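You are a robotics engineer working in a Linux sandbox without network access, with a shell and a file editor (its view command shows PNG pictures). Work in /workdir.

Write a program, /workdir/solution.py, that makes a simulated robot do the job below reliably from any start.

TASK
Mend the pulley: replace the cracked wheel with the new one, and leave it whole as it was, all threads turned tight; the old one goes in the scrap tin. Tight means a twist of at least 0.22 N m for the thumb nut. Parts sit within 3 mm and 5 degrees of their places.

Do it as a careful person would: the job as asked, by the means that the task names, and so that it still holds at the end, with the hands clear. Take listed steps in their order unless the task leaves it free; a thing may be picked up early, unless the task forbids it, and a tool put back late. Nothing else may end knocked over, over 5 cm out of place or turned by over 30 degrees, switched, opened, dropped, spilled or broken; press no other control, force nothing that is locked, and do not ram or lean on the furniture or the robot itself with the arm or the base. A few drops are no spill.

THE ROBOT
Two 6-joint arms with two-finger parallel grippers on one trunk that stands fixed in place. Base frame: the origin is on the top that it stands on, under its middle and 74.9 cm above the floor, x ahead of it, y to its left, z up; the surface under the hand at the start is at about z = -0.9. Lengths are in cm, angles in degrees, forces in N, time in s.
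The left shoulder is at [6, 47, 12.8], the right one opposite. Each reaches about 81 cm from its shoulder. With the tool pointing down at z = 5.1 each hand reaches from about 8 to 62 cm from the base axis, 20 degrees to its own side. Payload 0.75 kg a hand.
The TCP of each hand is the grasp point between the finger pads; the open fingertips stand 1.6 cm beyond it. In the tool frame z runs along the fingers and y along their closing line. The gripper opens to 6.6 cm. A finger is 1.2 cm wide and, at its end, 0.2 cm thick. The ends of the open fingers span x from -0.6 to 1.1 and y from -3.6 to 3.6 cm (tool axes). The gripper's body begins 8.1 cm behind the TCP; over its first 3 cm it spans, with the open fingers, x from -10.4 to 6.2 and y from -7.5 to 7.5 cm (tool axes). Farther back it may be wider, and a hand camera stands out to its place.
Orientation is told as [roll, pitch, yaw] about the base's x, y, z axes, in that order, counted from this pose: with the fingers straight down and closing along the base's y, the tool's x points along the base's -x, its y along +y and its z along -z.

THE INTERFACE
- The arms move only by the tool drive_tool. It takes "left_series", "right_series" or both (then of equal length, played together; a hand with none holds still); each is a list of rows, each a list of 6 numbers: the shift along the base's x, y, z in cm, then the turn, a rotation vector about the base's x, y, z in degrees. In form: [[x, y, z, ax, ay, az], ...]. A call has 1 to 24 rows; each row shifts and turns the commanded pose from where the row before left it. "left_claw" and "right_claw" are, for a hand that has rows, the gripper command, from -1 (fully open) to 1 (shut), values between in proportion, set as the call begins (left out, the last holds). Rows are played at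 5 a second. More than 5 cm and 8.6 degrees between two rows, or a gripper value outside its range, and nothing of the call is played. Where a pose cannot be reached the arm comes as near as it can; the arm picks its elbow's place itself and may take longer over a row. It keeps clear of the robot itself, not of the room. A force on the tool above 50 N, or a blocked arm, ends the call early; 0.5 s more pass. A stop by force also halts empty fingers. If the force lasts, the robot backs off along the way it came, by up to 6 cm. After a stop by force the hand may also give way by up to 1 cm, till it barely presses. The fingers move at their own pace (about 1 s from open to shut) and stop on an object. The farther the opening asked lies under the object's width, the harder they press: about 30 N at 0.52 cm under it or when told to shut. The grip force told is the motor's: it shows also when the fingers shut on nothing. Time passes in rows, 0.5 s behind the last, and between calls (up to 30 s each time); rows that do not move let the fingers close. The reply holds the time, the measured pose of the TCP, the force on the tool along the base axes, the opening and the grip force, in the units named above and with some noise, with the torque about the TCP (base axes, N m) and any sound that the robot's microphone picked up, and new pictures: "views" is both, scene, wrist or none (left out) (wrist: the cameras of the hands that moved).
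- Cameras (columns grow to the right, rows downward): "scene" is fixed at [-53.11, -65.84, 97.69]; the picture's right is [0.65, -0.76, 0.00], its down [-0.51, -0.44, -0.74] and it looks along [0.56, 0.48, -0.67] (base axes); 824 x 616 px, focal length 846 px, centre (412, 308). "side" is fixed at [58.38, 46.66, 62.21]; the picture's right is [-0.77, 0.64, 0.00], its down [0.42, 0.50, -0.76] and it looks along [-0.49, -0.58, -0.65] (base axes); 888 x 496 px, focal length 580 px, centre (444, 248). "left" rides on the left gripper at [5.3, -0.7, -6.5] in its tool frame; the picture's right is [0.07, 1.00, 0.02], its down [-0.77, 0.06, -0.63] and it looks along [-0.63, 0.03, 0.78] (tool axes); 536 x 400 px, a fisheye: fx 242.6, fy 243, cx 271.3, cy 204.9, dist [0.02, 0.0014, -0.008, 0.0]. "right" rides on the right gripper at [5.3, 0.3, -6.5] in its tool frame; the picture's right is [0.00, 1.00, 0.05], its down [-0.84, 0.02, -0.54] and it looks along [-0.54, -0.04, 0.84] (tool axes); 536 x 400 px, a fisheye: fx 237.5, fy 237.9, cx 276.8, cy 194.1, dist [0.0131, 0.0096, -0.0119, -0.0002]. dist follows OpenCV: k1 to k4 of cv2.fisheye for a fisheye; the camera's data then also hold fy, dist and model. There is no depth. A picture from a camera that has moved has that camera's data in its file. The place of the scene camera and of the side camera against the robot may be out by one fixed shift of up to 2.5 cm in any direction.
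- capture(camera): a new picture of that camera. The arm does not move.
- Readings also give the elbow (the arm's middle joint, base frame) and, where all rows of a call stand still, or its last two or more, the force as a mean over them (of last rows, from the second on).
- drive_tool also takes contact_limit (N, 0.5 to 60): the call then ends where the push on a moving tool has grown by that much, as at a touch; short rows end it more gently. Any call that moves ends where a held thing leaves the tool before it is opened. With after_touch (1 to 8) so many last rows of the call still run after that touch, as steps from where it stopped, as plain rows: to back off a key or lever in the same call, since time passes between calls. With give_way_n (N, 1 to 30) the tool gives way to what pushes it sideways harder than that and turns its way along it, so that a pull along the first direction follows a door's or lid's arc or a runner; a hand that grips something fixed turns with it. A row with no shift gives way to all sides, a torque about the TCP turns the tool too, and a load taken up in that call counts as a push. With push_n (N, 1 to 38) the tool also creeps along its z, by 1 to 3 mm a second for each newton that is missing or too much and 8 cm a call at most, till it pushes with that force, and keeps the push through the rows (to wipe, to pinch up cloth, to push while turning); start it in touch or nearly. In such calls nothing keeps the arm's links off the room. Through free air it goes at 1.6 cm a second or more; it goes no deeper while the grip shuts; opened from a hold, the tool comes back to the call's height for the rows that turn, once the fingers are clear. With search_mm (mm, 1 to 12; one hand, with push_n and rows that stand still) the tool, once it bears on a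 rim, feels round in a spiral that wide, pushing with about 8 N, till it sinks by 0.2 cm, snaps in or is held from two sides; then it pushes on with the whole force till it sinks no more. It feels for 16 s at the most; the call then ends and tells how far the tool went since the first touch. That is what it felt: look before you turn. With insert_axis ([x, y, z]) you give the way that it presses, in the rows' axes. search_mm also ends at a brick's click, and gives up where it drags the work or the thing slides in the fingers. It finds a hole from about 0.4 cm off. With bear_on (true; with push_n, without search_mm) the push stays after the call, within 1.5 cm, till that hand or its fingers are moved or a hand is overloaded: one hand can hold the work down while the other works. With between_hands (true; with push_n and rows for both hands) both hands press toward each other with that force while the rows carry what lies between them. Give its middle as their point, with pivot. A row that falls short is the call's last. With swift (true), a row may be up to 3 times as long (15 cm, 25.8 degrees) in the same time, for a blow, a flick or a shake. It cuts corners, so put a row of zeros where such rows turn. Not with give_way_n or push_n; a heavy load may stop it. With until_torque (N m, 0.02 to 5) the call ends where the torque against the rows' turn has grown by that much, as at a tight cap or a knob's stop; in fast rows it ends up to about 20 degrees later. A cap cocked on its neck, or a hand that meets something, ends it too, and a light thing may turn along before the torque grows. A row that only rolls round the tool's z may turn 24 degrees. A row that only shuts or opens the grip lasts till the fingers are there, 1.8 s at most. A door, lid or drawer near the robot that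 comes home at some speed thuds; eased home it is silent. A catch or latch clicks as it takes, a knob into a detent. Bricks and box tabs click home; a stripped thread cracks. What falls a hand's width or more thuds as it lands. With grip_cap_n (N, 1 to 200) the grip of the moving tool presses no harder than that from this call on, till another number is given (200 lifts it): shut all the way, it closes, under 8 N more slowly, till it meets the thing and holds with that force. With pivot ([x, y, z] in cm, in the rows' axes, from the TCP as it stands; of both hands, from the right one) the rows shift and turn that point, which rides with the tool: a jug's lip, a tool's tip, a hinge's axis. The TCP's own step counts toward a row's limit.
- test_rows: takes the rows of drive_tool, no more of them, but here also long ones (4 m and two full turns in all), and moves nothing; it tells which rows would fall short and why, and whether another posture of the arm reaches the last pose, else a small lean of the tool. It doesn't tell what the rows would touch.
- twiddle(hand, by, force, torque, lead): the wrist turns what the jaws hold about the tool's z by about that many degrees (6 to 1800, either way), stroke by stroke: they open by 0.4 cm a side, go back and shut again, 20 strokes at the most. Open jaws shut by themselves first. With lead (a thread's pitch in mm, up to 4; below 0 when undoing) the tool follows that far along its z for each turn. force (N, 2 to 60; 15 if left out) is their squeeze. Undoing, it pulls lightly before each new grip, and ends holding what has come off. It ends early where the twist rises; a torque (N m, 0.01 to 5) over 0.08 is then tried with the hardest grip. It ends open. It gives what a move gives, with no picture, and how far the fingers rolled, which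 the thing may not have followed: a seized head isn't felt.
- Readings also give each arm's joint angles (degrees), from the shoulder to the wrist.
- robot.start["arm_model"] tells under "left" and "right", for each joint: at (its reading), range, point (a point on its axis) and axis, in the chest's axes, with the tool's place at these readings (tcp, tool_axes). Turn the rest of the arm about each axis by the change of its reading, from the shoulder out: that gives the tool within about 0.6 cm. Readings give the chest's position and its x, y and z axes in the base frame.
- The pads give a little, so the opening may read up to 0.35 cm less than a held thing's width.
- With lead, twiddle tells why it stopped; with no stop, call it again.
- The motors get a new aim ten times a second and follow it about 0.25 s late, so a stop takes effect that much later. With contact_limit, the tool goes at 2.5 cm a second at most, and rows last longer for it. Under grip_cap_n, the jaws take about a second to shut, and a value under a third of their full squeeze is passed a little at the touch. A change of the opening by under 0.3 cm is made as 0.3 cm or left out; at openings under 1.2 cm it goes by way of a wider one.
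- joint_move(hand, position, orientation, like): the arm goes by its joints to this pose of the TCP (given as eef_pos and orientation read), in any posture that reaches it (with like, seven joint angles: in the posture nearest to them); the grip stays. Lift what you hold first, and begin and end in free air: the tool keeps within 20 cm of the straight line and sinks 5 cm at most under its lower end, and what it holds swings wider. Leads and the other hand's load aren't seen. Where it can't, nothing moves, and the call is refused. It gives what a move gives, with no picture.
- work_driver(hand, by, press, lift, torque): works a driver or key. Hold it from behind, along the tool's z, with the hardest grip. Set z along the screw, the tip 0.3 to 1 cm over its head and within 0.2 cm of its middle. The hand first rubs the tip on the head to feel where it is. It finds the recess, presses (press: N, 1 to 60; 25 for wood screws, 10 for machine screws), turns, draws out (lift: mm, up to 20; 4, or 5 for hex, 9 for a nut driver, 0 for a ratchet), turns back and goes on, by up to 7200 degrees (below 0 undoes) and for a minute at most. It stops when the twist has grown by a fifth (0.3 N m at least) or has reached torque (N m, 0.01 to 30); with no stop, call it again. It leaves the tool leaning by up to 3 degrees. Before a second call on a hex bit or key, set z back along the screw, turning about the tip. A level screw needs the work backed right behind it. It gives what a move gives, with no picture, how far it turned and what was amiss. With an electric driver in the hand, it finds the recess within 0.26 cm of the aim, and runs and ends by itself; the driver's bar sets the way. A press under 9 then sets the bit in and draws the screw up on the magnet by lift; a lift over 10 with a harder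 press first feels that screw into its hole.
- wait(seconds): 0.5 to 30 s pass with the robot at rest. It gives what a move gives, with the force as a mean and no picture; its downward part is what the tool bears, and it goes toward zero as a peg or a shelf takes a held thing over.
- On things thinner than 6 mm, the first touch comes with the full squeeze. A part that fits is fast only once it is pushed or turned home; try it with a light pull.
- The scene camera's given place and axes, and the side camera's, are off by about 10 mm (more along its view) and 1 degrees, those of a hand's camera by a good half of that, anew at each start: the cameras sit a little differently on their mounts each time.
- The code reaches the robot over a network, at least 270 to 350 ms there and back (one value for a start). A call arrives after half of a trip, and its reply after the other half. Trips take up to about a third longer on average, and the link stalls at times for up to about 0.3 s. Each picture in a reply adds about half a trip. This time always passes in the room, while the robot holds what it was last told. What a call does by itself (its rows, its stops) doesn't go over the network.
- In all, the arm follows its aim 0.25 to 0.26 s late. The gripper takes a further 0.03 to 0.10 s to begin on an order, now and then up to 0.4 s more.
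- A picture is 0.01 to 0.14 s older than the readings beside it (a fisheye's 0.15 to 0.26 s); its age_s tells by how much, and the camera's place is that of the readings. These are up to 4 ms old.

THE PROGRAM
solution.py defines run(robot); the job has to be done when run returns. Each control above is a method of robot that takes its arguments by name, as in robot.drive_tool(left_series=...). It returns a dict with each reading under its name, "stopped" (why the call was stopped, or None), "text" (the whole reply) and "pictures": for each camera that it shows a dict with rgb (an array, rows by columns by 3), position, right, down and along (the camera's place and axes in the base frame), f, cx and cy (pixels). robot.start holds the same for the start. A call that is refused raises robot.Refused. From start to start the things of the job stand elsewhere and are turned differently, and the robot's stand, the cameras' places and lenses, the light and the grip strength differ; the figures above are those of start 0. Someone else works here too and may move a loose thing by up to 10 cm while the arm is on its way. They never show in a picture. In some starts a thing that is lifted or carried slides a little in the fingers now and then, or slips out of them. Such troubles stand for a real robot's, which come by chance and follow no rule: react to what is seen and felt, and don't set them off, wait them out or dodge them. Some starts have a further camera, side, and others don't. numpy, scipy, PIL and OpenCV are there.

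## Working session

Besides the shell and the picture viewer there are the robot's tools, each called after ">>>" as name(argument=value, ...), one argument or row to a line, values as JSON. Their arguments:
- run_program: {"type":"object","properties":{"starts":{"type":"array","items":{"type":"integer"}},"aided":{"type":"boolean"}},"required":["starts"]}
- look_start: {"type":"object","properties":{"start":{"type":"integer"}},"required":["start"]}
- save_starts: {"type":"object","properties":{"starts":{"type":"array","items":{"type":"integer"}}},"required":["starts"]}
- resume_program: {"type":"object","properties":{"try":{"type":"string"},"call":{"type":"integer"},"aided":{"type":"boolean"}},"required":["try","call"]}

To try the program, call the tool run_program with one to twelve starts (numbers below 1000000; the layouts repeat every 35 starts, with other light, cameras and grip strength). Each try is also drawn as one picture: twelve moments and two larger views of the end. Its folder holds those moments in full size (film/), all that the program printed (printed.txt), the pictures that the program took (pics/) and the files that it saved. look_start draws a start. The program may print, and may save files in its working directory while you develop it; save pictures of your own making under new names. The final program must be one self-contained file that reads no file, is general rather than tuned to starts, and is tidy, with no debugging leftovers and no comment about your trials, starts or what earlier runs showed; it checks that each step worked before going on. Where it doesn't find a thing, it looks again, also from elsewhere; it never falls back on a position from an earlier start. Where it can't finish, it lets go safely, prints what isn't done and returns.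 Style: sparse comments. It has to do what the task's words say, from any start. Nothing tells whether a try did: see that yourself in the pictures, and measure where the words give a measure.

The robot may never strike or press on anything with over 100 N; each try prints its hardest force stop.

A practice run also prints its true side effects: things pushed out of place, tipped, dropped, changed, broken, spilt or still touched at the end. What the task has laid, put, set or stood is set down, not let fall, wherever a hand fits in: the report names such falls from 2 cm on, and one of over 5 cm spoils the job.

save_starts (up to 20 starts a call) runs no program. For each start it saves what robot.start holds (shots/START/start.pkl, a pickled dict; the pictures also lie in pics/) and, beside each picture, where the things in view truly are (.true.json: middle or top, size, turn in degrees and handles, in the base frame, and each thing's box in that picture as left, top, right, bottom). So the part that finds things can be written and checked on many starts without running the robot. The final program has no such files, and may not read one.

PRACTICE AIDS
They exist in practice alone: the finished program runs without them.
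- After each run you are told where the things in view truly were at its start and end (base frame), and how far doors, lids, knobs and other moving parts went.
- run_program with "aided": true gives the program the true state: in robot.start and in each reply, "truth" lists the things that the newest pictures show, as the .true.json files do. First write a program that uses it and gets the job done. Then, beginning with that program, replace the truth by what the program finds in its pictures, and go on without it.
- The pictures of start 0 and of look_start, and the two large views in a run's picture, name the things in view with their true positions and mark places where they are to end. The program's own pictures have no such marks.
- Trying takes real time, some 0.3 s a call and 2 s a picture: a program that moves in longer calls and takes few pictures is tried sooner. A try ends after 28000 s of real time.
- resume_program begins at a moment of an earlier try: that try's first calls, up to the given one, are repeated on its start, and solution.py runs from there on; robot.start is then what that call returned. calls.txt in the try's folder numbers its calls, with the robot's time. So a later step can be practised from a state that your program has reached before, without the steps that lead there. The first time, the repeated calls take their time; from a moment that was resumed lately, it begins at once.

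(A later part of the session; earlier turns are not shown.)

>>> run_program(
  starts=[0,1,3],
  aided=true,
)

```text
start 0: the program ran to its end; ended at 597 s after 337 calls; force stops 0; side effects: none; picture: runs/012_start0/film.png
truly, at the start (base frame, cm): wheel middle [18.5, 4.8, 3.9], turned -97.0 degrees; wheel middle [2.1, -14.7, -0.2], turned -59.0 degrees; pulley strap middle [18.0, 0.2, 5.4], turned -97.0 degrees; thumb nut middle [18.5, 4.8, 6.8], turned -97.0 degrees; thumb nut middle [17.4, -4.3, 6.8], turned -97.0 degrees; cracked wheel middle [17.4, -4.3, 3.9], turned -97.0 degrees; scrap tin top [14.3, -25.1, -0.6], turned -7.0 degrees; leaflet middle [45.5, 0.9, 12.6], turned -109.0 degrees; scrap tin middle [14.3, -25.1, 0.4], turned -7.0 degrees
truly, at the end (base frame, cm): wheel middle [18.5, 4.8, 3.9], turned -97.0 degrees; wheel middle [17.4, -4.3, 3.9], turned -116.0 degrees; pulley strap middle [25.2, 21.2, -0.4], turned -51.0 degrees; thumb nut middle [8.7, 15.7, -0.1], turned -168.0 degrees; thumb nut middle [26.2, -20.1, -0.1], turned 86.0 degrees; cracked wheel middle [14.4, -24.9, 0.2], turned -128.0 degrees; scrap tin top [14.5, -24.8, -0.6], turned -7.0 degrees; scrap tin middle [14.5, -24.8, 0.4], turned -7.0 degrees; leaflet middle [45.5, 0.9, 12.6], turned -109.0 degrees
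Trying again: the strap is not seen under the hand
Trying again: the strap is not seen under the hand
Trying again: the strap is not seen under the hand
Trying again: the strap is not seen under the hand
Trying again: the strap is not seen under the hand
Trying again: the strap is not seen under the hand
Gave up: the strap is not seen under the hand. Not done: put the strap back; put a nut back; tighten that nut; put a nut back; tighten that nut.

start 1: the program ran to its end; ended at 707 s after 305 calls; force stops 0; side effects: none; picture: runs/012_start1/film.png
truly, at the start (base frame, cm): wheel middle [17.0, 8.2, 4.1], turned -90.0 degrees; wheel middle [10.5, -11.8, 0.4], turned -64.0 degrees; pulley strap middle [17.0, 4.1, 5.4], turned -90.0 degrees; thumb nut middle [17.0, 8.2, 6.6], turned -90.0 degrees; thumb nut middle [17.0, 0.0, 6.6], turned -90.0 degrees; cracked wheel middle [17.0, 0.0, 4.1], turned -90.0 degrees; scrap tin top [32.5, -26.3, 0.1], turned -66.0 degrees; leaflet middle [48.3, 10.4, 12.8], turned -99.0 degrees; scrap tin middle [32.5, -26.3, 1.1], turned -66.0 degrees
truly, at the end (base frame, cm): wheel middle [17.0, 8.2, 4.1], turned -90.0 degrees; wheel middle [10.5, -11.8, 0.4], turned -64.0 degrees; pulley strap middle [17.0, 4.1, 5.4], turned -90.0 degrees; thumb nut middle [17.0, 8.2, 6.6], turned -90.0 degrees; thumb nut middle [17.0, 0.0, 7.3], turned 8.0 degrees; cracked wheel middle [17.0, 0.0, 4.1], turned -90.0 degrees; scrap tin top [32.5, -26.3, 0.1], turned -66.0 degrees; scrap tin middle [32.5, -26.3, 1.1], turned -66.0 degrees; leaflet middle [48.3, 10.4, 12.8], turned -99.0 degrees
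Trying again: stopped in row 6 (left hand): the held thing left the tool; the commanded pose is now the measured one
Trying again: the thumb nut was not found
Trying again: the thumb nut was not found
Trying again: the thumb nut was not found
Trying again: the thumb nut was not found
Trying again: the thumb nut was not found
Gave up: the thumb nut was not found. Not done: take a nut off; take a nut off; take the strap off; put the cracked wheel in the tin; fit the new wheel; put the strap back; put a nut back; tighten that nut; put a nut back; tighten that nut.

start 3: the program ran to its end; ended at 0 s after 0 calls; force stops 0; side effects: none; picture: runs/012_start3/film.png
truly, at the start (base frame, cm): wheel middle [28.9, -4.0, 0.3], turned -78.0 degrees; wheel middle [15.8, 8.7, 4.1], turned -83.0 degrees; pulley strap middle [15.3, 13.0, 5.5], turned -83.0 degrees; thumb nut middle [14.8, 17.3, 6.8], turned -83.0 degrees; thumb nut middle [15.8, 8.7, 6.8], turned -83.0 degrees; cracked wheel middle [14.8, 17.3, 4.1], turned -83.0 degrees; scrap tin top [31.8, -17.1, -0.1], turned -110.0 degrees; scrap tin middle [31.8, -17.1, 0.9], turned -110.0 degrees; leaflet middle [39.5, 23.6, 12.8], turned -90.0 degrees
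truly, at the end (base frame, cm): wheel middle [28.9, -4.0, 0.3], turned -78.0 degrees; wheel middle [15.8, 8.7, 4.1], turned -83.0 degrees; pulley strap middle [15.3, 13.0, 5.5], turned -83.0 degrees; thumb nut middle [14.8, 17.3, 6.8], turned -83.0 degrees; thumb nut middle [15.8, 8.7, 6.8], turned -83.0 degrees; cracked wheel middle [14.8, 17.3, 4.1], turned -83.0 degrees; scrap tin top [31.8, -17.1, -0.1], turned -110.0 degrees; scrap tin middle [31.8, -17.1, 0.9], turned -110.0 degrees; leaflet middle [39.5, 23.6, 12.8], turned -90.0 degrees
Traceback (most recent call last):
  File "solution.py", line 1376, in run
    try: _run(r)
         ~~~~^^^
  File "solution.py", line 1332, in run
    job = Job(robot)
  File "solution.py", line 755, in __init__
    self.arms = [Arm(robot, "left"), Arm(robot, "right")]
                                     ~~~^^^^^^^^^^^^^^^^
  File "solution.py", line 476, in __init__
    self.aim = self.solve(hand_down(self.position + 0.9 * UP, 0), self.joints)
               ~~~~~~~~~~^^^^^^^^^^^^^^^^^^^^^^^^^^^^^^^^^^^^^^^^^^^^^^^^^^^^^
  File "solution.py", line 500, in solve
    raise Trouble(f"the {self.side} arm cannot reach there")
<run_path>.Trouble: the right arm cannot reach there
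```

```bash
cd /workdir && ls && wc -l src/*.py && cat src/10_geom.py src/20_vision.py
```

```text
dev
pics
runs
shots
solution.py
src
start0
  158 src/10_geom.py
  224 src/20_vision.py
   65 src/25_things.py
  180 src/30_arm.py
  113 src/40_bench.py
  605 src/50_job.py
 1345 total
"""Replace the cracked wheel of the airer pulley. Lengths in cm, angles in radians."""
import itertools
from functools import cached_property

import cv2
import numpy as np
from scipy.optimize import least_squares
from scipy.spatial.transform import Rotation

DEG = np.pi / 180
UP = np.array([0.0, 0.0, 1.0])
FINGERS_DOWN = np.diag([-1.0, 1.0, -1.0])


class Trouble(Exception):
    """A step did not work."""


# ---------------------------------------------------------------- geometry

def frame(position=(0, 0, 0), rotation=None):
    pose = np.eye(4)
    pose[:3, 3] = position
    if rotation is not None:
        pose[:3, :3] = rotation
    return pose


def turn(vector):
    return cv2.Rodrigues(np.array(vector, float))[0]


def turn_of(rotation):
    return Rotation.from_matrix(rotation).as_rotvec()


def level(position, yaw=0.0):
    return frame(position, turn(UP * yaw))


def hand_down(position, yaw):
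    return frame(position, turn(UP * yaw) @ FINGERS_DOWN)


def yaw_of(pose):
    return np.arctan2(-pose[0, 1], pose[1, 1])


def inverse(pose):
    return frame(-pose[:3, 3] @ pose[:3, :3], pose[:3, :3].T)


def carry(pose, points):
    return np.asarray(points, float) @ pose[:3, :3].T + pose[:3, 3]


def nudged(pose, change):
    """The pose shifted by change[:3] and turned on the spot by change[3:]."""
    rotation = turn(change[3:6]) if len(change) > 3 else np.eye(3)
    return frame(pose[:3, 3] + change[:3], rotation @ pose[:3, :3])


def spread_of(cm, degrees):
    return np.r_[np.broadcast_to(cm, 3), np.broadcast_to(degrees, 3) * DEG]


def gap(pose, origin):
    return np.r_[pose[:3, 3] - origin[:3, 3], turn_of(pose[:3, :3] @ origin[:3, :3].T)]


def wrap(angle, period=2 * np.pi):
    return (angle + period / 2) % period - period / 2


def norm(vectors):
    return np.linalg.norm(vectors, axis=-1)


def at_height(xy, z):
    xy = np.asarray(xy, float)
    return np.concatenate([xy, np.broadcast_to(z, xy.shape[:-1])[..., None]], -1)


class Prism:
    """An upright box with rounded corners; a disc is the fully rounded case."""

    def __init__(self, half, radius, low, high, centre=(0, 0)):
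        self.half, self.centre = np.array(half, float), np.array(centre, float)
        self.radius, self.low, self.high = radius, low, high

    def moved(self, xy, z):
        return Prism(self.half, self.radius, self.low + z, self.high + z, self.centre + xy)

    def distance(self, xy):
        d = np.abs(xy - self.centre) - self.half + self.radius
        return norm(np.maximum(d, 0)) + np.minimum(d.max(-1), 0) - self.radius

    def outline(self, count):
        """Evenly spread rim points and their outward normals."""
        core, arc = self.half - self.radius, self.radius * np.pi / 2
        ends = np.cumsum(np.array([0, arc, 2 * core[0], arc, 2 * core[1], arc, 2 * core[0], arc, 2 * core[1]]) + 1e-9)
        way = (np.arange(count) + 0.5) / count * ends[-1]
        angle = np.interp(way, ends, np.array([0, 1, 1, 2, 2, 3, 3, 4, 4]) * np.pi / 2)
        x = np.interp(way, ends, [1, 1, -1, -1, -1, -1, 1, 1, 1])
        y = np.interp(way, ends, [1, 1, 1, 1, -1, -1, -1, -1, 1])
        normals = np.c_[np.cos(angle), np.sin(angle)]
        return self.centre + np.c_[x, y] * core + self.radius * normals, normals

    def hides(self, points, eye, margin=0.25):
        hidden = np.zeros(len(points), bool)
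        for z in np.linspace(self.low, self.high, 4):
            part = (z - points[:, 2]) / (eye[2] - points[:, 2])
            crossing = points[:, :2] + part[:, None] * (eye[:2] - points[:, :2])
            hidden |= (part > 0) & (part < 1) & (self.distance(crossing) < margin)
        return hidden


def disc(radius, low, high, centre=(0, 0)):
    return Prism((radius, radius), radius, low, high, centre)


class Shot:
    """A picture and the pose of its camera."""

    def __init__(self, picture, pose=None):
        self.rgb = picture["rgb"].astype(np.float32)
        self.focal = np.array([picture["f"], picture.get("fy", picture["f"])])
        self.centre = np.array([picture["cx"], picture["cy"]])
        self.dist = picture["dist"] if picture.get("model") == "fisheye" else None
        axes = np.array([picture["right"], picture["down"], picture["along"]]).T
        self.pose = frame(picture["position"], Rotation.from_matrix(axes).as_matrix()) if pose is None else pose
        self.clear = np.ones(self.rgb.shape[:2], np.float32)

    @cached_property
    def layers(self):
        return colour_layers(self)

    def pixels(self, points, pose=None):
        p = carry(inverse(self.pose if pose is None else pose), points)
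        if self.dist is None:
            scale = 1 / np.maximum(p[..., 2], 1e-3)
        else:
            radius = np.hypot(p[..., 0], p[..., 1]) + 1e-9
            angle = np.arctan2(radius, p[..., 2])
            scale = angle * np.polyval([*self.dist[::-1], 1], np.minimum(angle, 1.4) ** 2) / radius
        return self.centre + self.focal * p[..., :2] * scale[..., None]

    def mask(self, polygon, margin=7):
        polygon = polygon.round().astype(np.int32)
        cv2.fillPoly(self.clear, [polygon], 0)
        cv2.polylines(self.clear, [polygon], True, 0, 2 * margin)


def sample(image, pixels):
    grid = np.clip(pixels, -9, 9999).astype(np.float32)
    if grid.ndim == 2:
        return cv2.remap(image, grid[None], None, cv2.INTER_LINEAR)[0]
    return cv2.remap(image, grid, None, cv2.INTER_LINEAR)


# ---------------------------------------------------------------- shapes
# All at scale 1. The pulley stands on the table with x along its board; a part has its foot at z = 0.

WARM = np.array([1.0, 0.0, -1.0])
BRIGHT = np.array([0.35, 0.45, 0.2])
RED = np.array([1.0, 0.0, -0.3])
COOL = np.array([0.0, 0.7, 0.3])
PALE = np.array([0.5, 0.0, 0.5])
BLUE = np.array([0.0, 0.0, 1.0])
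NOT_TABLE = np.array([1.5, -1.5, 0.0])

STUDS = np.array([[-4.4, 0.0], [4.4, 0.0]])
STUD_TOP = 7.82
PITCH = 0.125
THREAD = 0.78
BOARD = Prism((12.96, 5.48), 0.15, 0.0, 2.9)
PLATE = Prism((9.73, 2.37), 1.3, 3.15, 3.65)
POSTS = [disc(0.5, 3.5, STUD_TOP, stud) for stud in STUDS]
BOARD_RIMS = ([(BOARD, WARM, 140), (PLATE, -RED, 110)]
              + [(disc(0.51, 2.9, 3.4, (x, y)), -WARM, 12) for x in (-11.43, 11.43) for y in (-3.83, 3.83)]
              + [(disc(0.32, 3.65, 3.9, (x, 0)), BRIGHT, 10) for x in (-8.6, 8.6)])

# One finger in tool axes, y counted outward from its pad: ridge, tip and far edge.
FINGER = np.array([[1.6, 2.1, -2.4], [0.83, 0.2, 1.6], [0.83, 0.0, 1.6], [-0.15, 0.0, 1.6], [-2.54, 0.68, -5.0]])
TIP = 1.6
FULL_OPENING = 6.6


def finger_points(points, opening, side):
    return (points + [0, opening / 2, 0]) * [1, side, 1]


def mask_fingers(shot, mount, opening):
    rows, columns = shot.clear.shape
    v, u = np.mgrid[:rows, :columns]
    shot.clear[np.hypot(u - shot.centre[0], v - shot.centre[1]) > min(1.06 * shot.focal[0], 250)] = 0
    line = np.concatenate([np.linspace(a, b, 5) for a, b in zip(FINGER[:-1], FINGER[1:])])
    line = np.r_[[[3.3, 8.0, -3.0], [3.0, 3.0, -3.0]], line, [[-1.2, 0.0, -9.0]]]
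    for side in (1, -1):
        edge = shot.pixels(finger_points(line, opening, side), mount)
        shot.mask(np.r_[edge, [[edge[-1, 0], rows + 50], [columns / 2 + side * columns, rows + 50]]])


# ---------------------------------------------------------------- edge fitting

class Edges:
    """Model points matched with the picture's edges, where a colour channel falls outward."""

    def __init__(self, shot, view, points, along, outward, channels, reach, weights=1.0):
        at = shot.pixels(points, view)
        tangents = shot.pixels(points + 0.02 * along, view) - at
        normals = tangents[:, ::-1] * [1, -1] / (norm(tangents)[:, None] + 1e-9)
        normals *= np.sign(np.sum(normals * (shot.pixels(points + 0.02 * outward, view) - at), 1))[:, None]
        steps = np.arange(-reach - 3, reach + 3.1, 0.5)
        profile = np.einsum("nsc,nc->ns", sample(shot.rgb, at[:, None] + steps[:, None] * normals[:, None]), channels)
        fall = profile[:, :-4] - profile[:, 4:]
        steps = steps[2:-2]
        peak = 4 + np.argmax((fall * (1 - 0.4 * np.abs(steps) / reach))[:, 4:-4], 1)
        window = peak[:, None] + np.arange(-4, 5)
        near = np.take_along_axis(fall, window, 1)
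        strength = near[:, 4]
        mass = np.maximum(near - 0.5 * strength[:, None], 0) + 1e-6
        found = at + normals * (np.sum(mass * steps[window], 1) / mass.sum(1))[:, None]
        inside = np.all((at > 4) & (at < np.array(shot.clear.shape[::-1]) - 5), 1)
        visible = inside & (sample(shot.clear, at) > 0.99)
        keep = visible & (strength > 5)
        self.shot, self.expected = shot, int(visible.sum())
        self.points, self.found, self.normals = points[keep], found[keep], normals[keep]
        self.weights = (weights * np.clip(strength / 25, 0.3, 1))[keep]

    def misses(self, view):
        return np.sum((self.shot.pixels(self.points, view) - self.found) * self.normals, 1)

    def residuals(self, view, scale):
        r = self.misses(view) / scale
        return self.weights * r / (1 + r * r) ** 0.4

    def agreement(self, view):
        return np.sum(np.abs(self.misses(view)) < 1.2) / max(self.expected, 15)


def rim_edges(shot, view, rims, solids, reach):
    """Edges along the silhouettes of rims, a list of (prism, channel, number of points)."""
    eye, rows = view[:3, 3], []
    for prism, channel, count in rims:
        xy, normals = prism.outline(count)
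        facing = np.sum((eye[:2] - xy) * normals, 1) > 0
        points = at_height(xy, np.where(facing, prism.low, prism.high))
        seen = np.ones(count, bool)
        for solid in solids:
            if solid.low > prism.low:
                seen &= ~solid.hides(points, eye)
        weights = np.where(facing & (prism.high - prism.low > 0.8), 0.3, 1.0)
        rows.append(np.c_[points, at_height(normals, 0), np.tile(channel, (count, 1)), weights][seen])
    rows = np.concatenate(rows)
    return Edges(shot, view, rows[:, :3], np.cross(UP, rows[:, 3:6]), rows[:, 3:6], rows[:, 6:9], reach, rows[:, 9])


def fit(edges_at, view_of, spread, reaches=(12, 8, 5, 3, 2)):
    """Find the parameters, near zero by spread, at which view_of puts the model on its edges."""
    x = np.zeros(len(spread))
    for reach in reaches:
        edges = edges_at(view_of(x * spread), reach)
        x = least_squares(lambda y: np.r_[edges.residuals(view_of(y * spread), reach / 4), y], x,
                          method="lm", xtol=1e-3, ftol=1e-3).x
    return x * spread, edges.agreement(view_of(x * spread))


def view_from(camera, pose, scale):
    """The camera's pose in the frame and the units of a model."""
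    view = inverse(pose) @ camera
    view[:3, 3] /= scale
    return view


def fit_pose(shot, guesses, scale, rims, spread, solids=()):
    """The pose, near one of the guesses, that best puts the rims on the picture, and how well they agree."""
    results = []
    for guess in guesses:
        change, agreement = fit(lambda view, reach: rim_edges(shot, view, rims, solids, reach),
                                lambda x: view_from(shot.pose, nudged(guess, x), scale), spread)
        results.append((nudged(guess, change), agreement))
        if agreement > 0.8:
            break
    return max(results, key=lambda result: result[1])


def fit_mount(shot, mount):
    """Where a hand's camera sits, by the outline of the open fingers in its picture."""
    rows = []
    for side in (1, -1):
        finger = finger_points(FINGER, FULL_OPENING, side)
        for corner, parts, outward in ((0, (0.45, 0.95, 10), (1, 0, 0)), (2, (0.2, 0.8, 6), (0, 0, 1)),
                                       (3, (0.04, 0.6, 14), (-1, 0, 0))):
            along = finger[corner + 1] - finger[corner]
            rows += [(finger[corner] + part * along, along, outward, -BRIGHT) for part in np.linspace(*parts)]
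    outline = np.moveaxis(np.array(rows), 1, 0)
    results = []
    for x, y in itertools.product(np.linspace(-1.4, 1.4, 5), repeat=2):
        guess = nudged(mount, [x, y, 0])
        change, agreement = fit(lambda view, reach: Edges(shot, view, *outline, reach),
                                lambda step: nudged(guess, step), spread_of(0.6, 0.5), (16, 9, 5, 3, 2))
        results.append((nudged(guess, change), agreement))
    return max(results, key=lambda result: result[1])


# ---------------------------------------------------------------- search on the table

class Grid:
    """A level map of the table."""

    def __init__(self, x_range, y_range, cell):
        self.cell = cell
        self.xy = np.stack(np.meshgrid(np.arange(*x_range, cell), np.arange(*y_range, cell)), -1)

    def view(self, shot, layer, z):
        pixels = shot.pixels(at_height(self.xy, z))
        return sample(layer * shot.clear, pixels)

    def mean_over(self, image, offsets, yaw):
        cells = np.round(offsets @ turn(UP * yaw)[:2, :2].T / self.cell).astype(int)
        size = np.abs(cells).max()
        kernel = np.zeros((2 * size + 1, 2 * size + 1), np.float32)
        np.add.at(kernel, (cells[:, 1] + size, cells[:, 0] + size), 1 / len(cells))
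        return cv2.filter2D(image, -1, kernel, borderType=cv2.BORDER_CONSTANT)

    def lookup(self, image, xy):
        return sample(image, (np.asarray(xy) - self.xy[0, 0]) / self.cell)


def ramp(value, no, yes):
    return np.clip((value - no) / (yes - no), 0, 1)


def colour_layers(shot):
    """How much each pixel looks like each material, from -1 to 1, judged against the table's colour."""
    log = np.log(cv2.GaussianBlur(shot.rgb, (0, 0), 0.8) + 8)
    tones = np.dstack([log[..., 1], log[..., 0] - log[..., 1], log[..., 1] - log[..., 2]])
    pixels = shot.pixels(at_height(Grid((0, 34), (-34, 34), 0.7).xy, -0.5))
    seen = sample(tones, pixels)[sample(shot.clear, pixels) > 0.99]
    if len(seen) < 50:
        seen = tones[shot.clear > 0]
    table = np.median(seen[seen[:, 1] < np.percentile(seen[:, 1], 12) + 0.05], 0)
    light, red, yellow = np.moveaxis(tones - table, -1, 0)
    foreign = ramp(red, 0.05, 0.11)
    grey = foreign * ramp(yellow, 0.38, 0.24) * ramp(red, 0.44, 0.36)
    layers = {
        "table": (1 - foreign) * ramp(yellow, 0.35, 0.2),
        "wood": ramp(red, 0.22, 0.34) * ramp(yellow, 0.05, 0.18),
        "brass": foreign * ramp(yellow, 0.3, 0.9),
        "gold": foreign * ramp(yellow, 0.2, 0.45),
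        "dark": grey * ramp(light, 0.0, -0.25),
        "white": grey * ramp(light, 0.05, 0.3),
        "steel": grey * ramp(light, -0.55, -0.25),
    }
    return {name: (2 * layer - 1).astype(np.float32) for name, layer in layers.items()}


def ring(half, radius, count):
    return Prism(np.broadcast_to(half, 2), radius, 0, 0).outline(count)[0]


def match(shot, grid, pattern, table_z, scale, yaws):
    """Score a pattern, a list of (layer, heights, offsets, weight), over the grid: best score and its yaw."""
    maps = [np.max([grid.view(shot, shot.layers[name], table_z + z * scale) for z in heights], 0)
            for name, heights, _, _ in pattern]
    scores = np.array([sum(weight * grid.mean_over(image, offsets * scale, yaw)
                           for image, (_, _, offsets, weight) in zip(maps, pattern)) for yaw in yaws])
    return scores.max(0) / sum(abs(row[3]) for row in pattern), np.asarray(yaws)[scores.argmax(0)]


def best(grid, scores, yaws):
    cell = np.unravel_index(np.argmax(cv2.GaussianBlur(scores, (0, 0), 0.7)), scores.shape)
    return scores[cell], grid.xy[cell], yaws[cell]


PULLEY_PATTERN = [
    ("wood", [2.9], np.r_[ring((12.0, 4.6), 0.3, 40), ring((10.6, 3.4), 1.0, 30)], 1.0),
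    ("table", [0.0, 2.9], ring((13.4, 5.9), 0.5, 50), 1.0),
    ("dark", [6.6], ring((2.2, 1.0), 0.5, 14), 0.5),
    ("brass", [8.2], np.concatenate([ring(1.0, 1.0, 8) + stud for stud in STUDS]), 0.8),
]
```

```bash
cd /workdir && cat src/25_things.py src/30_arm.py src/40_bench.py
```

```text
# ---------------------------------------------------------------- the loose things

class Thing:
    """A loose thing. Its kind gives its shape and looks, and where the fingers take it."""

    oblong = False
    tips = 0.2  # the fingertips' height over its foot
    grip_x = 0.3  # where its middle lies in the hand

    def __init__(self, scale, seat=None):
        self.scale, self.seat = scale, seat
        self.pose, self.seated = None, False

    @property
    def position(self):
        return self.pose[:3, 3]

    @property
    def width(self):
        return 2 * self.body.half[1] * self.scale

    def corners(self, count=16):
        rim = self.body.outline(count)[0]
        return np.r_[at_height(rim, 0), at_height(rim, self.body.high)] * self.scale


class Nut(Thing):
    name, seat_height, tips, grip_x = "thumb nut", 6.6, 0.55, 0.08
    body = disc(1.5, 0, 1.6)
    rims = [(disc(1.5, 1.45, 1.45), WARM, 36), (disc(0.415, 1.6, 1.6), -WARM, 16)]
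    pattern = [("brass", [1.6], ring(1.0, 1.0, 12), 1.0), ("table", [0, 1.6], ring(2.2, 2.2, 16), 0.5),
               ("brass", [1.6], ring(2.2, 2.2, 16), -0.5)]


class Strap(Thing):
    name, seat_height, oblong = "strap", 5.6, True
    body = Prism((6.6, 1.6), 0.1, 0, 1.0)
    rims = [(body, -COOL, 90)] + [(disc(0.5, 1.0, 1.0, stud), COOL, 16) for stud in STUDS]
    pattern = [("dark", [1.0], ring((5.9, 1.0), 0.3, 30), 1.0), ("table", [0, 1.0], ring((7.3, 2.3), 0.3, 40), 1.0)]


class Wheel(Thing):
    name, seat_height = "new wheel", 3.9
    body = disc(2.8, 0, 1.5)
    rims = [(body, PALE, 48), (disc(0.95, 1.5, 1.5), -BLUE, 24)]
    face = np.r_[ring(1.6, 1.6, 10), ring(2.3, 2.3, 16)]
    pattern = [("white", [1.5], face, 1.0), ("white", [1.5], ring(0.5, 0.5, 6), -0.4),
               ("table", [0, 1.5], ring(3.5, 3.5, 24), 1.0)]


class CrackedWheel(Wheel):
    name = "cracked wheel"
    rims = [(Wheel.body, WARM, 48)]
    pattern = [("wood", [1.5], Wheel.face, 1.0), ("table", [0, 1.5], ring(3.5, 3.5, 24), 0.5),
               ("wood", [1.5], ring(3.8, 3.8, 24), -0.5)]


class Tin(Thing):
    name, oblong, floor = "scrap tin", True, 0.3
    body = Prism((6.25, 4.8), 1.2, 0, 2.7)
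    rims = [(body, NOT_TABLE, 80)]
    pattern = [("steel", [2.7], np.r_[ring((5.5, 4.0), 1.0, 36), ring((3.5, 2.2), 1.0, 16)], 1.0),
               ("table", [0, 2.7], ring((7.1, 5.6), 1.2, 44), 1.0)]


# ---------------------------------------------------------------- the arms

JOINTS = [0, 1, 3, 4, 5, 6]
SLACK = np.array([0.22, 0.65, 0.45, 0.0, 0.15, 0.2]) * DEG  # how far friction holds a joint short of its aim
MAX_ROLL = 162 * DEG
MAX_REACH = 54.8


class Arm:
    """One arm, worked with its fingers down.

    The true joint angles are the motors' readings plus an offset that is found by sight.
    The roll is the hand's yaw, counted from the direction in which the arm points.
    """

    def __init__(self, robot, side):
        self.robot, self.side, self.sign = robot, side, 1 if side == "left" else -1
        model, chest = robot.start["arm_model"][side], UP * robot.start["chest position"][2]
        self.zero = np.radians(model["at"])[JOINTS]
        self.points = np.array(model["point"])[JOINTS] + chest
        axes = np.array(model["axis"])[JOINTS]
        self.axes = axes / norm(axes)[:, None]
        self.tool = frame(model["tcp"] + chest, Rotation.from_matrix(np.transpose(model["tool_axes"])).as_matrix())
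        self.shoulder = self.points[1, :2]
        self.joints, self.offset = self.zero, np.zeros(6)
        self.read(robot.start)
        self.aim = self.solve(hand_down(self.position + 0.9 * UP, 0), self.joints)
        self.sag, self.lead = self.aim - self.joints, np.zeros(6)
        self.place = np.r_[self.position, self.roll]
        self.mount = inverse(self.pose) @ Shot(robot.start["pictures"][side]).pose
        self.held = self.grasp = None

    def forward(self, joints):
        """The tool's pose and the Jacobian."""
        pose, axes, points = np.eye(4), [], []
        for axis, point, angle in zip(self.axes, self.points, joints - self.zero):
            axes.append(pose[:3, :3] @ axis)
            points.append(carry(pose, point))
            rotation = turn(axis * angle)
            pose = pose @ frame(point - rotation @ point, rotation)
        pose = pose @ self.tool
        return pose, np.c_[np.cross(axes, pose[:3, 3] - points), axes].T

    def solve(self, goal, joints):
        for _ in range(25):
            pose, jacobian = self.forward(joints)
            step = np.linalg.solve(jacobian, gap(goal, pose))
            joints = joints + step / max(1, np.abs(step).max() / 0.3)
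            if np.abs(step).max() < 1e-4:
                return joints
        raise Trouble(f"the {self.side} arm cannot reach there")

    def read(self, reply):
        self.reply = reply
        rotation = Rotation.from_euler("xyz", self.reading("orientation"), degrees=True).as_matrix()
        self.joints = self.solve(frame(self.reading("eef_pos"), rotation @ FINGERS_DOWN),
                                 np.radians(self.reading("joint angles"))[JOINTS])

    def reading(self, name):
        return self.reply[f"{self.side}_{name}"]

    @property
    def opening(self):
        return self.reading("gripper_width")

    @property
    def pose(self):
        return self.forward(self.joints + self.offset)[0]

    @property
    def position(self):
        return self.pose[:3, 3]

    @property
    def roll(self):
        wrist = self.sign * self.joints[5]
        return wrist + wrap(yaw_of(self.pose) - self.heading(self.position) - wrist)

    def heading(self, position):
        return np.arctan2(position[..., 1] - self.shoulder[1], position[..., 0] - self.shoulder[0])

    def stretch(self, position):
        return norm(position[..., :2] - self.shoulder)

    def joints_for(self, place):
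        heading = self.heading(place)
        seed = np.r_[-self.sign * heading, self.joints[1:5], self.sign * place[3]]
        return self.solve(hand_down(place[:3], heading + place[3]), seed) - self.offset

    def reaches(self, position):
        return self.stretch(position) < MAX_REACH

    def roll_for(self, position, yaw):
        return wrap(yaw - self.heading(position))

    def play(self, aims, opening=None, picture=False, **options):
        """Drive the motors through the aims. Tells whether until_torque ended the move."""
        if opening is not None:
            options[f"{self.side}_claw"] = float(np.clip(1 - 2 * opening / FULL_OPENING, -1, 1))
        for first in range(0, len(aims), 24):
            part = aims[first:first + 24]
            poses = [self.forward(aim)[0] for aim in [self.aim, *part]]
            rows = np.array([gap(b, a) for a, b in zip(poses, poses[1:])]) / spread_of(1, 1)
            if picture and first + 24 >= len(aims):
                options["views"] = "wrist"
            self.read(self.robot.drive_tool(**{f"{self.side}_series": rows.tolist()}, **options,
                                            swift=bool(norm(rows[:, 3:]).max() > 8.5)))
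            self.aim = part[-1]
            if self.reply["stopped"]:
                self.aim, self.lead = self.joints, np.zeros(6)
                if "until_torque" in options and "torque" in self.reply["stopped"]:
                    self.place[3] = self.roll
                    return True
                self.place = np.r_[self.position, self.roll]
                raise Trouble(self.reply["stopped"])
        return False

    def go(self, position, roll=None, step=2.2, learn=0.9, **options):
        """Move in a straight line, leading each joint by its friction.

        learn is the part of the remaining error that later moves allow for; it is for free air only.
        """
        way = np.r_[position, self.place[3] if roll is None else roll] - self.place
        count = 1 + int(max(norm(way[:3]) / step, abs(way[3]) / (14 * DEG)) + min(norm(way[:3]), 1))
        goal, aims = self.joints_for(self.place), []
        for part in (1 - np.cos(np.linspace(0, np.pi, count + 1)[1:])) / 2:
            before, goal = goal, self.joints_for(self.place + part * way)
            self.lead = np.clip(self.lead + (goal - before) / (0.1 * DEG), -1, 1)
            aims.append(goal + self.sag + self.lead * SLACK)
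        self.place = self.place + way
        self.play(aims, **options)
        jacobian = self.forward(goal)[1]
        error = jacobian @ (goal - self.joints)
        if norm(error[:3]) > 2.5 or norm(error[3:]) > 8 * DEG:
            self.relax()
            raise Trouble(f"the {self.side} arm was held up on its way")
        self.sag = self.sag + learn * np.linalg.solve(jacobian, error * [1, 1, 1, 0.5, 0.5, 0.5])

    def above(self, position, height):
        """A point on a slanting approach, along which no joint has to turn back."""
        heading = self.heading(position)
        return position + height * np.array([-0.25 * np.sin(heading), 0.25 * np.cos(heading), 1])

    def creep(self, position):
        """Come down exactly onto a point in short steps, each correcting the last."""
        for height in (1.3, 0.9, 0.55, 0.25, 0.0):
            self.go(self.above(position, height), step=0.5, learn=0.6)

    def sink(self, z, push=0.4):
        """Go straight down to a height, or until held back by push. Returns the height reached."""
        while self.place[2] > z + 0.01 and self.position[2] - self.place[2] < push:
            self.go(np.r_[self.place[:2], max(z, self.place[2] - 0.3)], learn=0)
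        return self.position[2]

    def twist(self, angle, rise=0.0, rate=22 * DEG, **options):
        """Turn the wrist while the other joints rest, free to follow what is held."""
        start, self.lead = self.place, np.zeros(6)
        self.place = start + [0, 0, rise, angle]
        places = np.linspace(start, self.place, 2 + int(abs(angle) / rate))[1:]
        return self.play([self.joints_for(place) + self.sag for place in places], **options)

    def set_opening(self, opening):
        self.twist(0, opening=opening)

    def relax(self):
        """Stay where the hand is, without pushing."""
        self.place, self.lead = np.r_[self.position, self.roll], np.zeros(6)
        count = 1 + int(np.abs(self.joints + self.sag - self.aim).max() / (2 * DEG))
        self.play(np.linspace(self.aim, self.joints + self.sag, count + 1)[1:])

    def look(self):
        self.play([self.aim] * 2, picture=True)
        return self.shot(self.reply["pictures"][self.side], self.joints, self.opening)

    def shot(self, picture, joints, opening=FULL_OPENING):
        shot = Shot(picture, self.forward(joints + self.offset)[0] @ self.mount)
        mask_fingers(shot, self.mount, opening)
        return shot


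# ---------------------------------------------------------------- the bench

TABLE = Grid((-14, 50), (-46, 46), 0.4)
FIXTURES = [disc(4.8, -2, 5.5), disc(3.6, 5.5, 11.5)] + [
    shape for y in (-47, 47) for shape in (Prism((16, 10.5), 0.5, -2, 1.5, (1, y)), disc(6.0, 0, 18, (6, y)))]
# Balls round the hand in tool axes: x, y, z, radius. Those of a finger count y from its pad.
HAND_BALLS = np.array([[5.3, 0, -7.3, 1.9], [3, 0, -11, 3.2], [0, 6, -9.8, 2.5], [0, -6, -9.8, 2.5],
                       [-8.0, 0, -11, 3.3], [-3.5, 0, -11, 3.5], [0, 0, -18, 4]])
FINGER_BALLS = np.array([[0.3, 2.0, -4.5, 2.5], [0.3, 0.7, -1.0, 0.9], [0.3, 0.1, 1.1, 0.5]])


def solid_distance(prism, points):
    side = prism.distance(points[..., :2])
    over = np.maximum(points[..., 2] - prism.high, prism.low - points[..., 2])
    return np.hypot(np.maximum(side, 0), np.maximum(over, 0)) + np.minimum(np.maximum(side, over), 0)


class Bench:
    """What is known of the table: the pulley, the loose things and the free room."""

    def __init__(self):
        self.pose, self.scale, self.things = None, 1.0, []
        self.open_table = np.full(TABLE.xy.shape[:2], 30, np.float32)

    @property
    def z(self):
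        return self.pose[2, 3]

    def point(self, xy, z):
        return carry(self.pose, np.r_[xy, z] * self.scale)

    def seat_of(self, thing):
        return level(self.point(thing.seat, thing.seat_height), yaw_of(self.pose))

    def model(self):
        """The rims and the solids of the pulley as far as it is put together."""
        rims, solids = list(BOARD_RIMS), [PLATE, *POSTS]
        for thing in self.things:
            if thing.seated:
                solids.append(thing.body.moved(thing.seat, thing.seat_height))
                if isinstance(thing, Nut) and thing.home:
                    rims += [(rim.moved(thing.seat, thing.seat_height), *rest) for rim, *rest in thing.rims]
        return rims, solids

    def fit_pulley(self, shot, guesses, spread):
        rims, solids = self.model()
        return fit_pose(shot, guesses, self.scale, rims, spread, solids)

    def spot_pulley(self, shot):
        """Rough poses of the pulley in a picture."""
        grid, guesses = Grid((-4, 42), (-32, 32), 0.5), []
        for z in (-0.5, -2.0, 1.0):
            score, xy, yaw = best(grid, *match(shot, grid, PULLEY_PATTERN, z, self.scale, np.arange(0, 180, 4) * DEG))
            if self.pose is not None:
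                yaw = yaw_of(self.pose) + wrap(yaw - yaw_of(self.pose), np.pi)
            guesses.append((score, level([*xy, z], yaw)))
        return [pose for _, pose in sorted(guesses, key=lambda guess: -guess[0])]

    def spot(self, shot, thing, grid=TABLE):
        """The best match for a thing that lies on the table: its score and rough pose."""
        yaws = np.arange(0, 180, 5) * DEG if thing.oblong else [0.0]
        scores, yaws = match(shot, grid, thing.pattern, self.z, thing.scale, yaws)
        scores[self.things_distance(at_height(grid.xy, self.z + 0.5), [thing], hollow=True) < 0] = -1
        score, xy, yaw = best(grid, scores, yaws)
        return score, level([*xy, self.z], yaw)

    def map_table(self, shots):
        """Note how far each place is from whatever is neither bare table nor a known thing."""
        free = np.max([TABLE.view(shot, shot.layers["table"], self.z) for shot in shots], 0) > 0.3
        ground = at_height(TABLE.xy, self.z + 0.5)
        free |= np.minimum(self.things_distance(ground), self.fixture_distance(ground) - 1) < 1.5
        free = cv2.morphologyEx(free.astype(np.uint8), cv2.MORPH_CLOSE, np.ones((5, 5), np.uint8))
        free = cv2.morphologyEx(free, cv2.MORPH_OPEN, np.ones((7, 7), np.uint8))
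        inside, outside = (cv2.distanceTransform(mask, cv2.DIST_L2, 5) for mask in (free, 1 - free))
        self.open_table = (inside - outside) * TABLE.cell

    def fixture_distance(self, points):
        pole = np.hypot(points[..., 0] + 0.3 * (points[..., 2] - 8), points[..., 1]) - 2.3
        return np.min([pole] + [solid_distance(shape, points) for shape in FIXTURES], 0)

    def things_distance(self, points, ignored=(), hollow=False):
        local = carry(inverse(self.pose), points) / self.scale
        distances = [solid_distance(shape, local) * self.scale for shape in (BOARD, PLATE, *POSTS)]
        for thing in self.things:
            if thing.pose is not None and thing not in ignored:
                local = carry(inverse(thing.pose), points) / thing.scale
                if hollow and isinstance(thing, Tin):
                    wall = np.abs(thing.body.distance(local[..., :2]) + 0.3) - 0.3
                    distances.append(np.hypot(np.maximum(wall, 0), np.maximum(local[..., 2] - thing.body.high, 0)))
                else:
                    distances.append(solid_distance(thing.body, local) * thing.scale)
        return np.min(distances, 0)

    def room(self, points, ignored=()):
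        """The distance to the nearest obstacle. What is not known is taken to rise steeply, as the leaflet does."""
        edge = TABLE.lookup(self.open_table, points[..., :2].reshape(len(points), -1, 2)).reshape(points.shape[:-1])
        unknown = (2 * edge + points[..., 2] - self.z) / np.sqrt(5)
        unknown = np.maximum(unknown, points[..., 2] - self.z - 29)
        return np.min([unknown, self.fixture_distance(points), self.things_distance(points, ignored, True)], 0)

    def clearance(self, arm, places, opening, thing=None):
        """The room round the hand, and round the thing in it, at each place (x, y, z, roll)."""
        fingers = FINGER_BALLS + [0, opening / 2, 0, 0]
        balls = np.r_[HAND_BALLS, fingers, fingers * [1, -1, 1, 1]]
        if thing is not None:
            rim = thing.body.outline(14)[0] * thing.scale + [thing.grip_x, 0]
            balls = np.r_[balls, at_height(at_height(rim, TIP), 0)]
        yaw = (arm.heading(places) + places[:, 3])[:, None]
        x, y, z = -balls[:, 0], balls[:, 1], -balls[:, 2] + 0 * yaw
        offsets = np.stack([x * np.cos(yaw) - y * np.sin(yaw), x * np.sin(yaw) + y * np.cos(yaw), z], -1)
        return (self.room(places[:, None, :3] + offsets, [thing]) - balls[:, 3]).min(1)
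```

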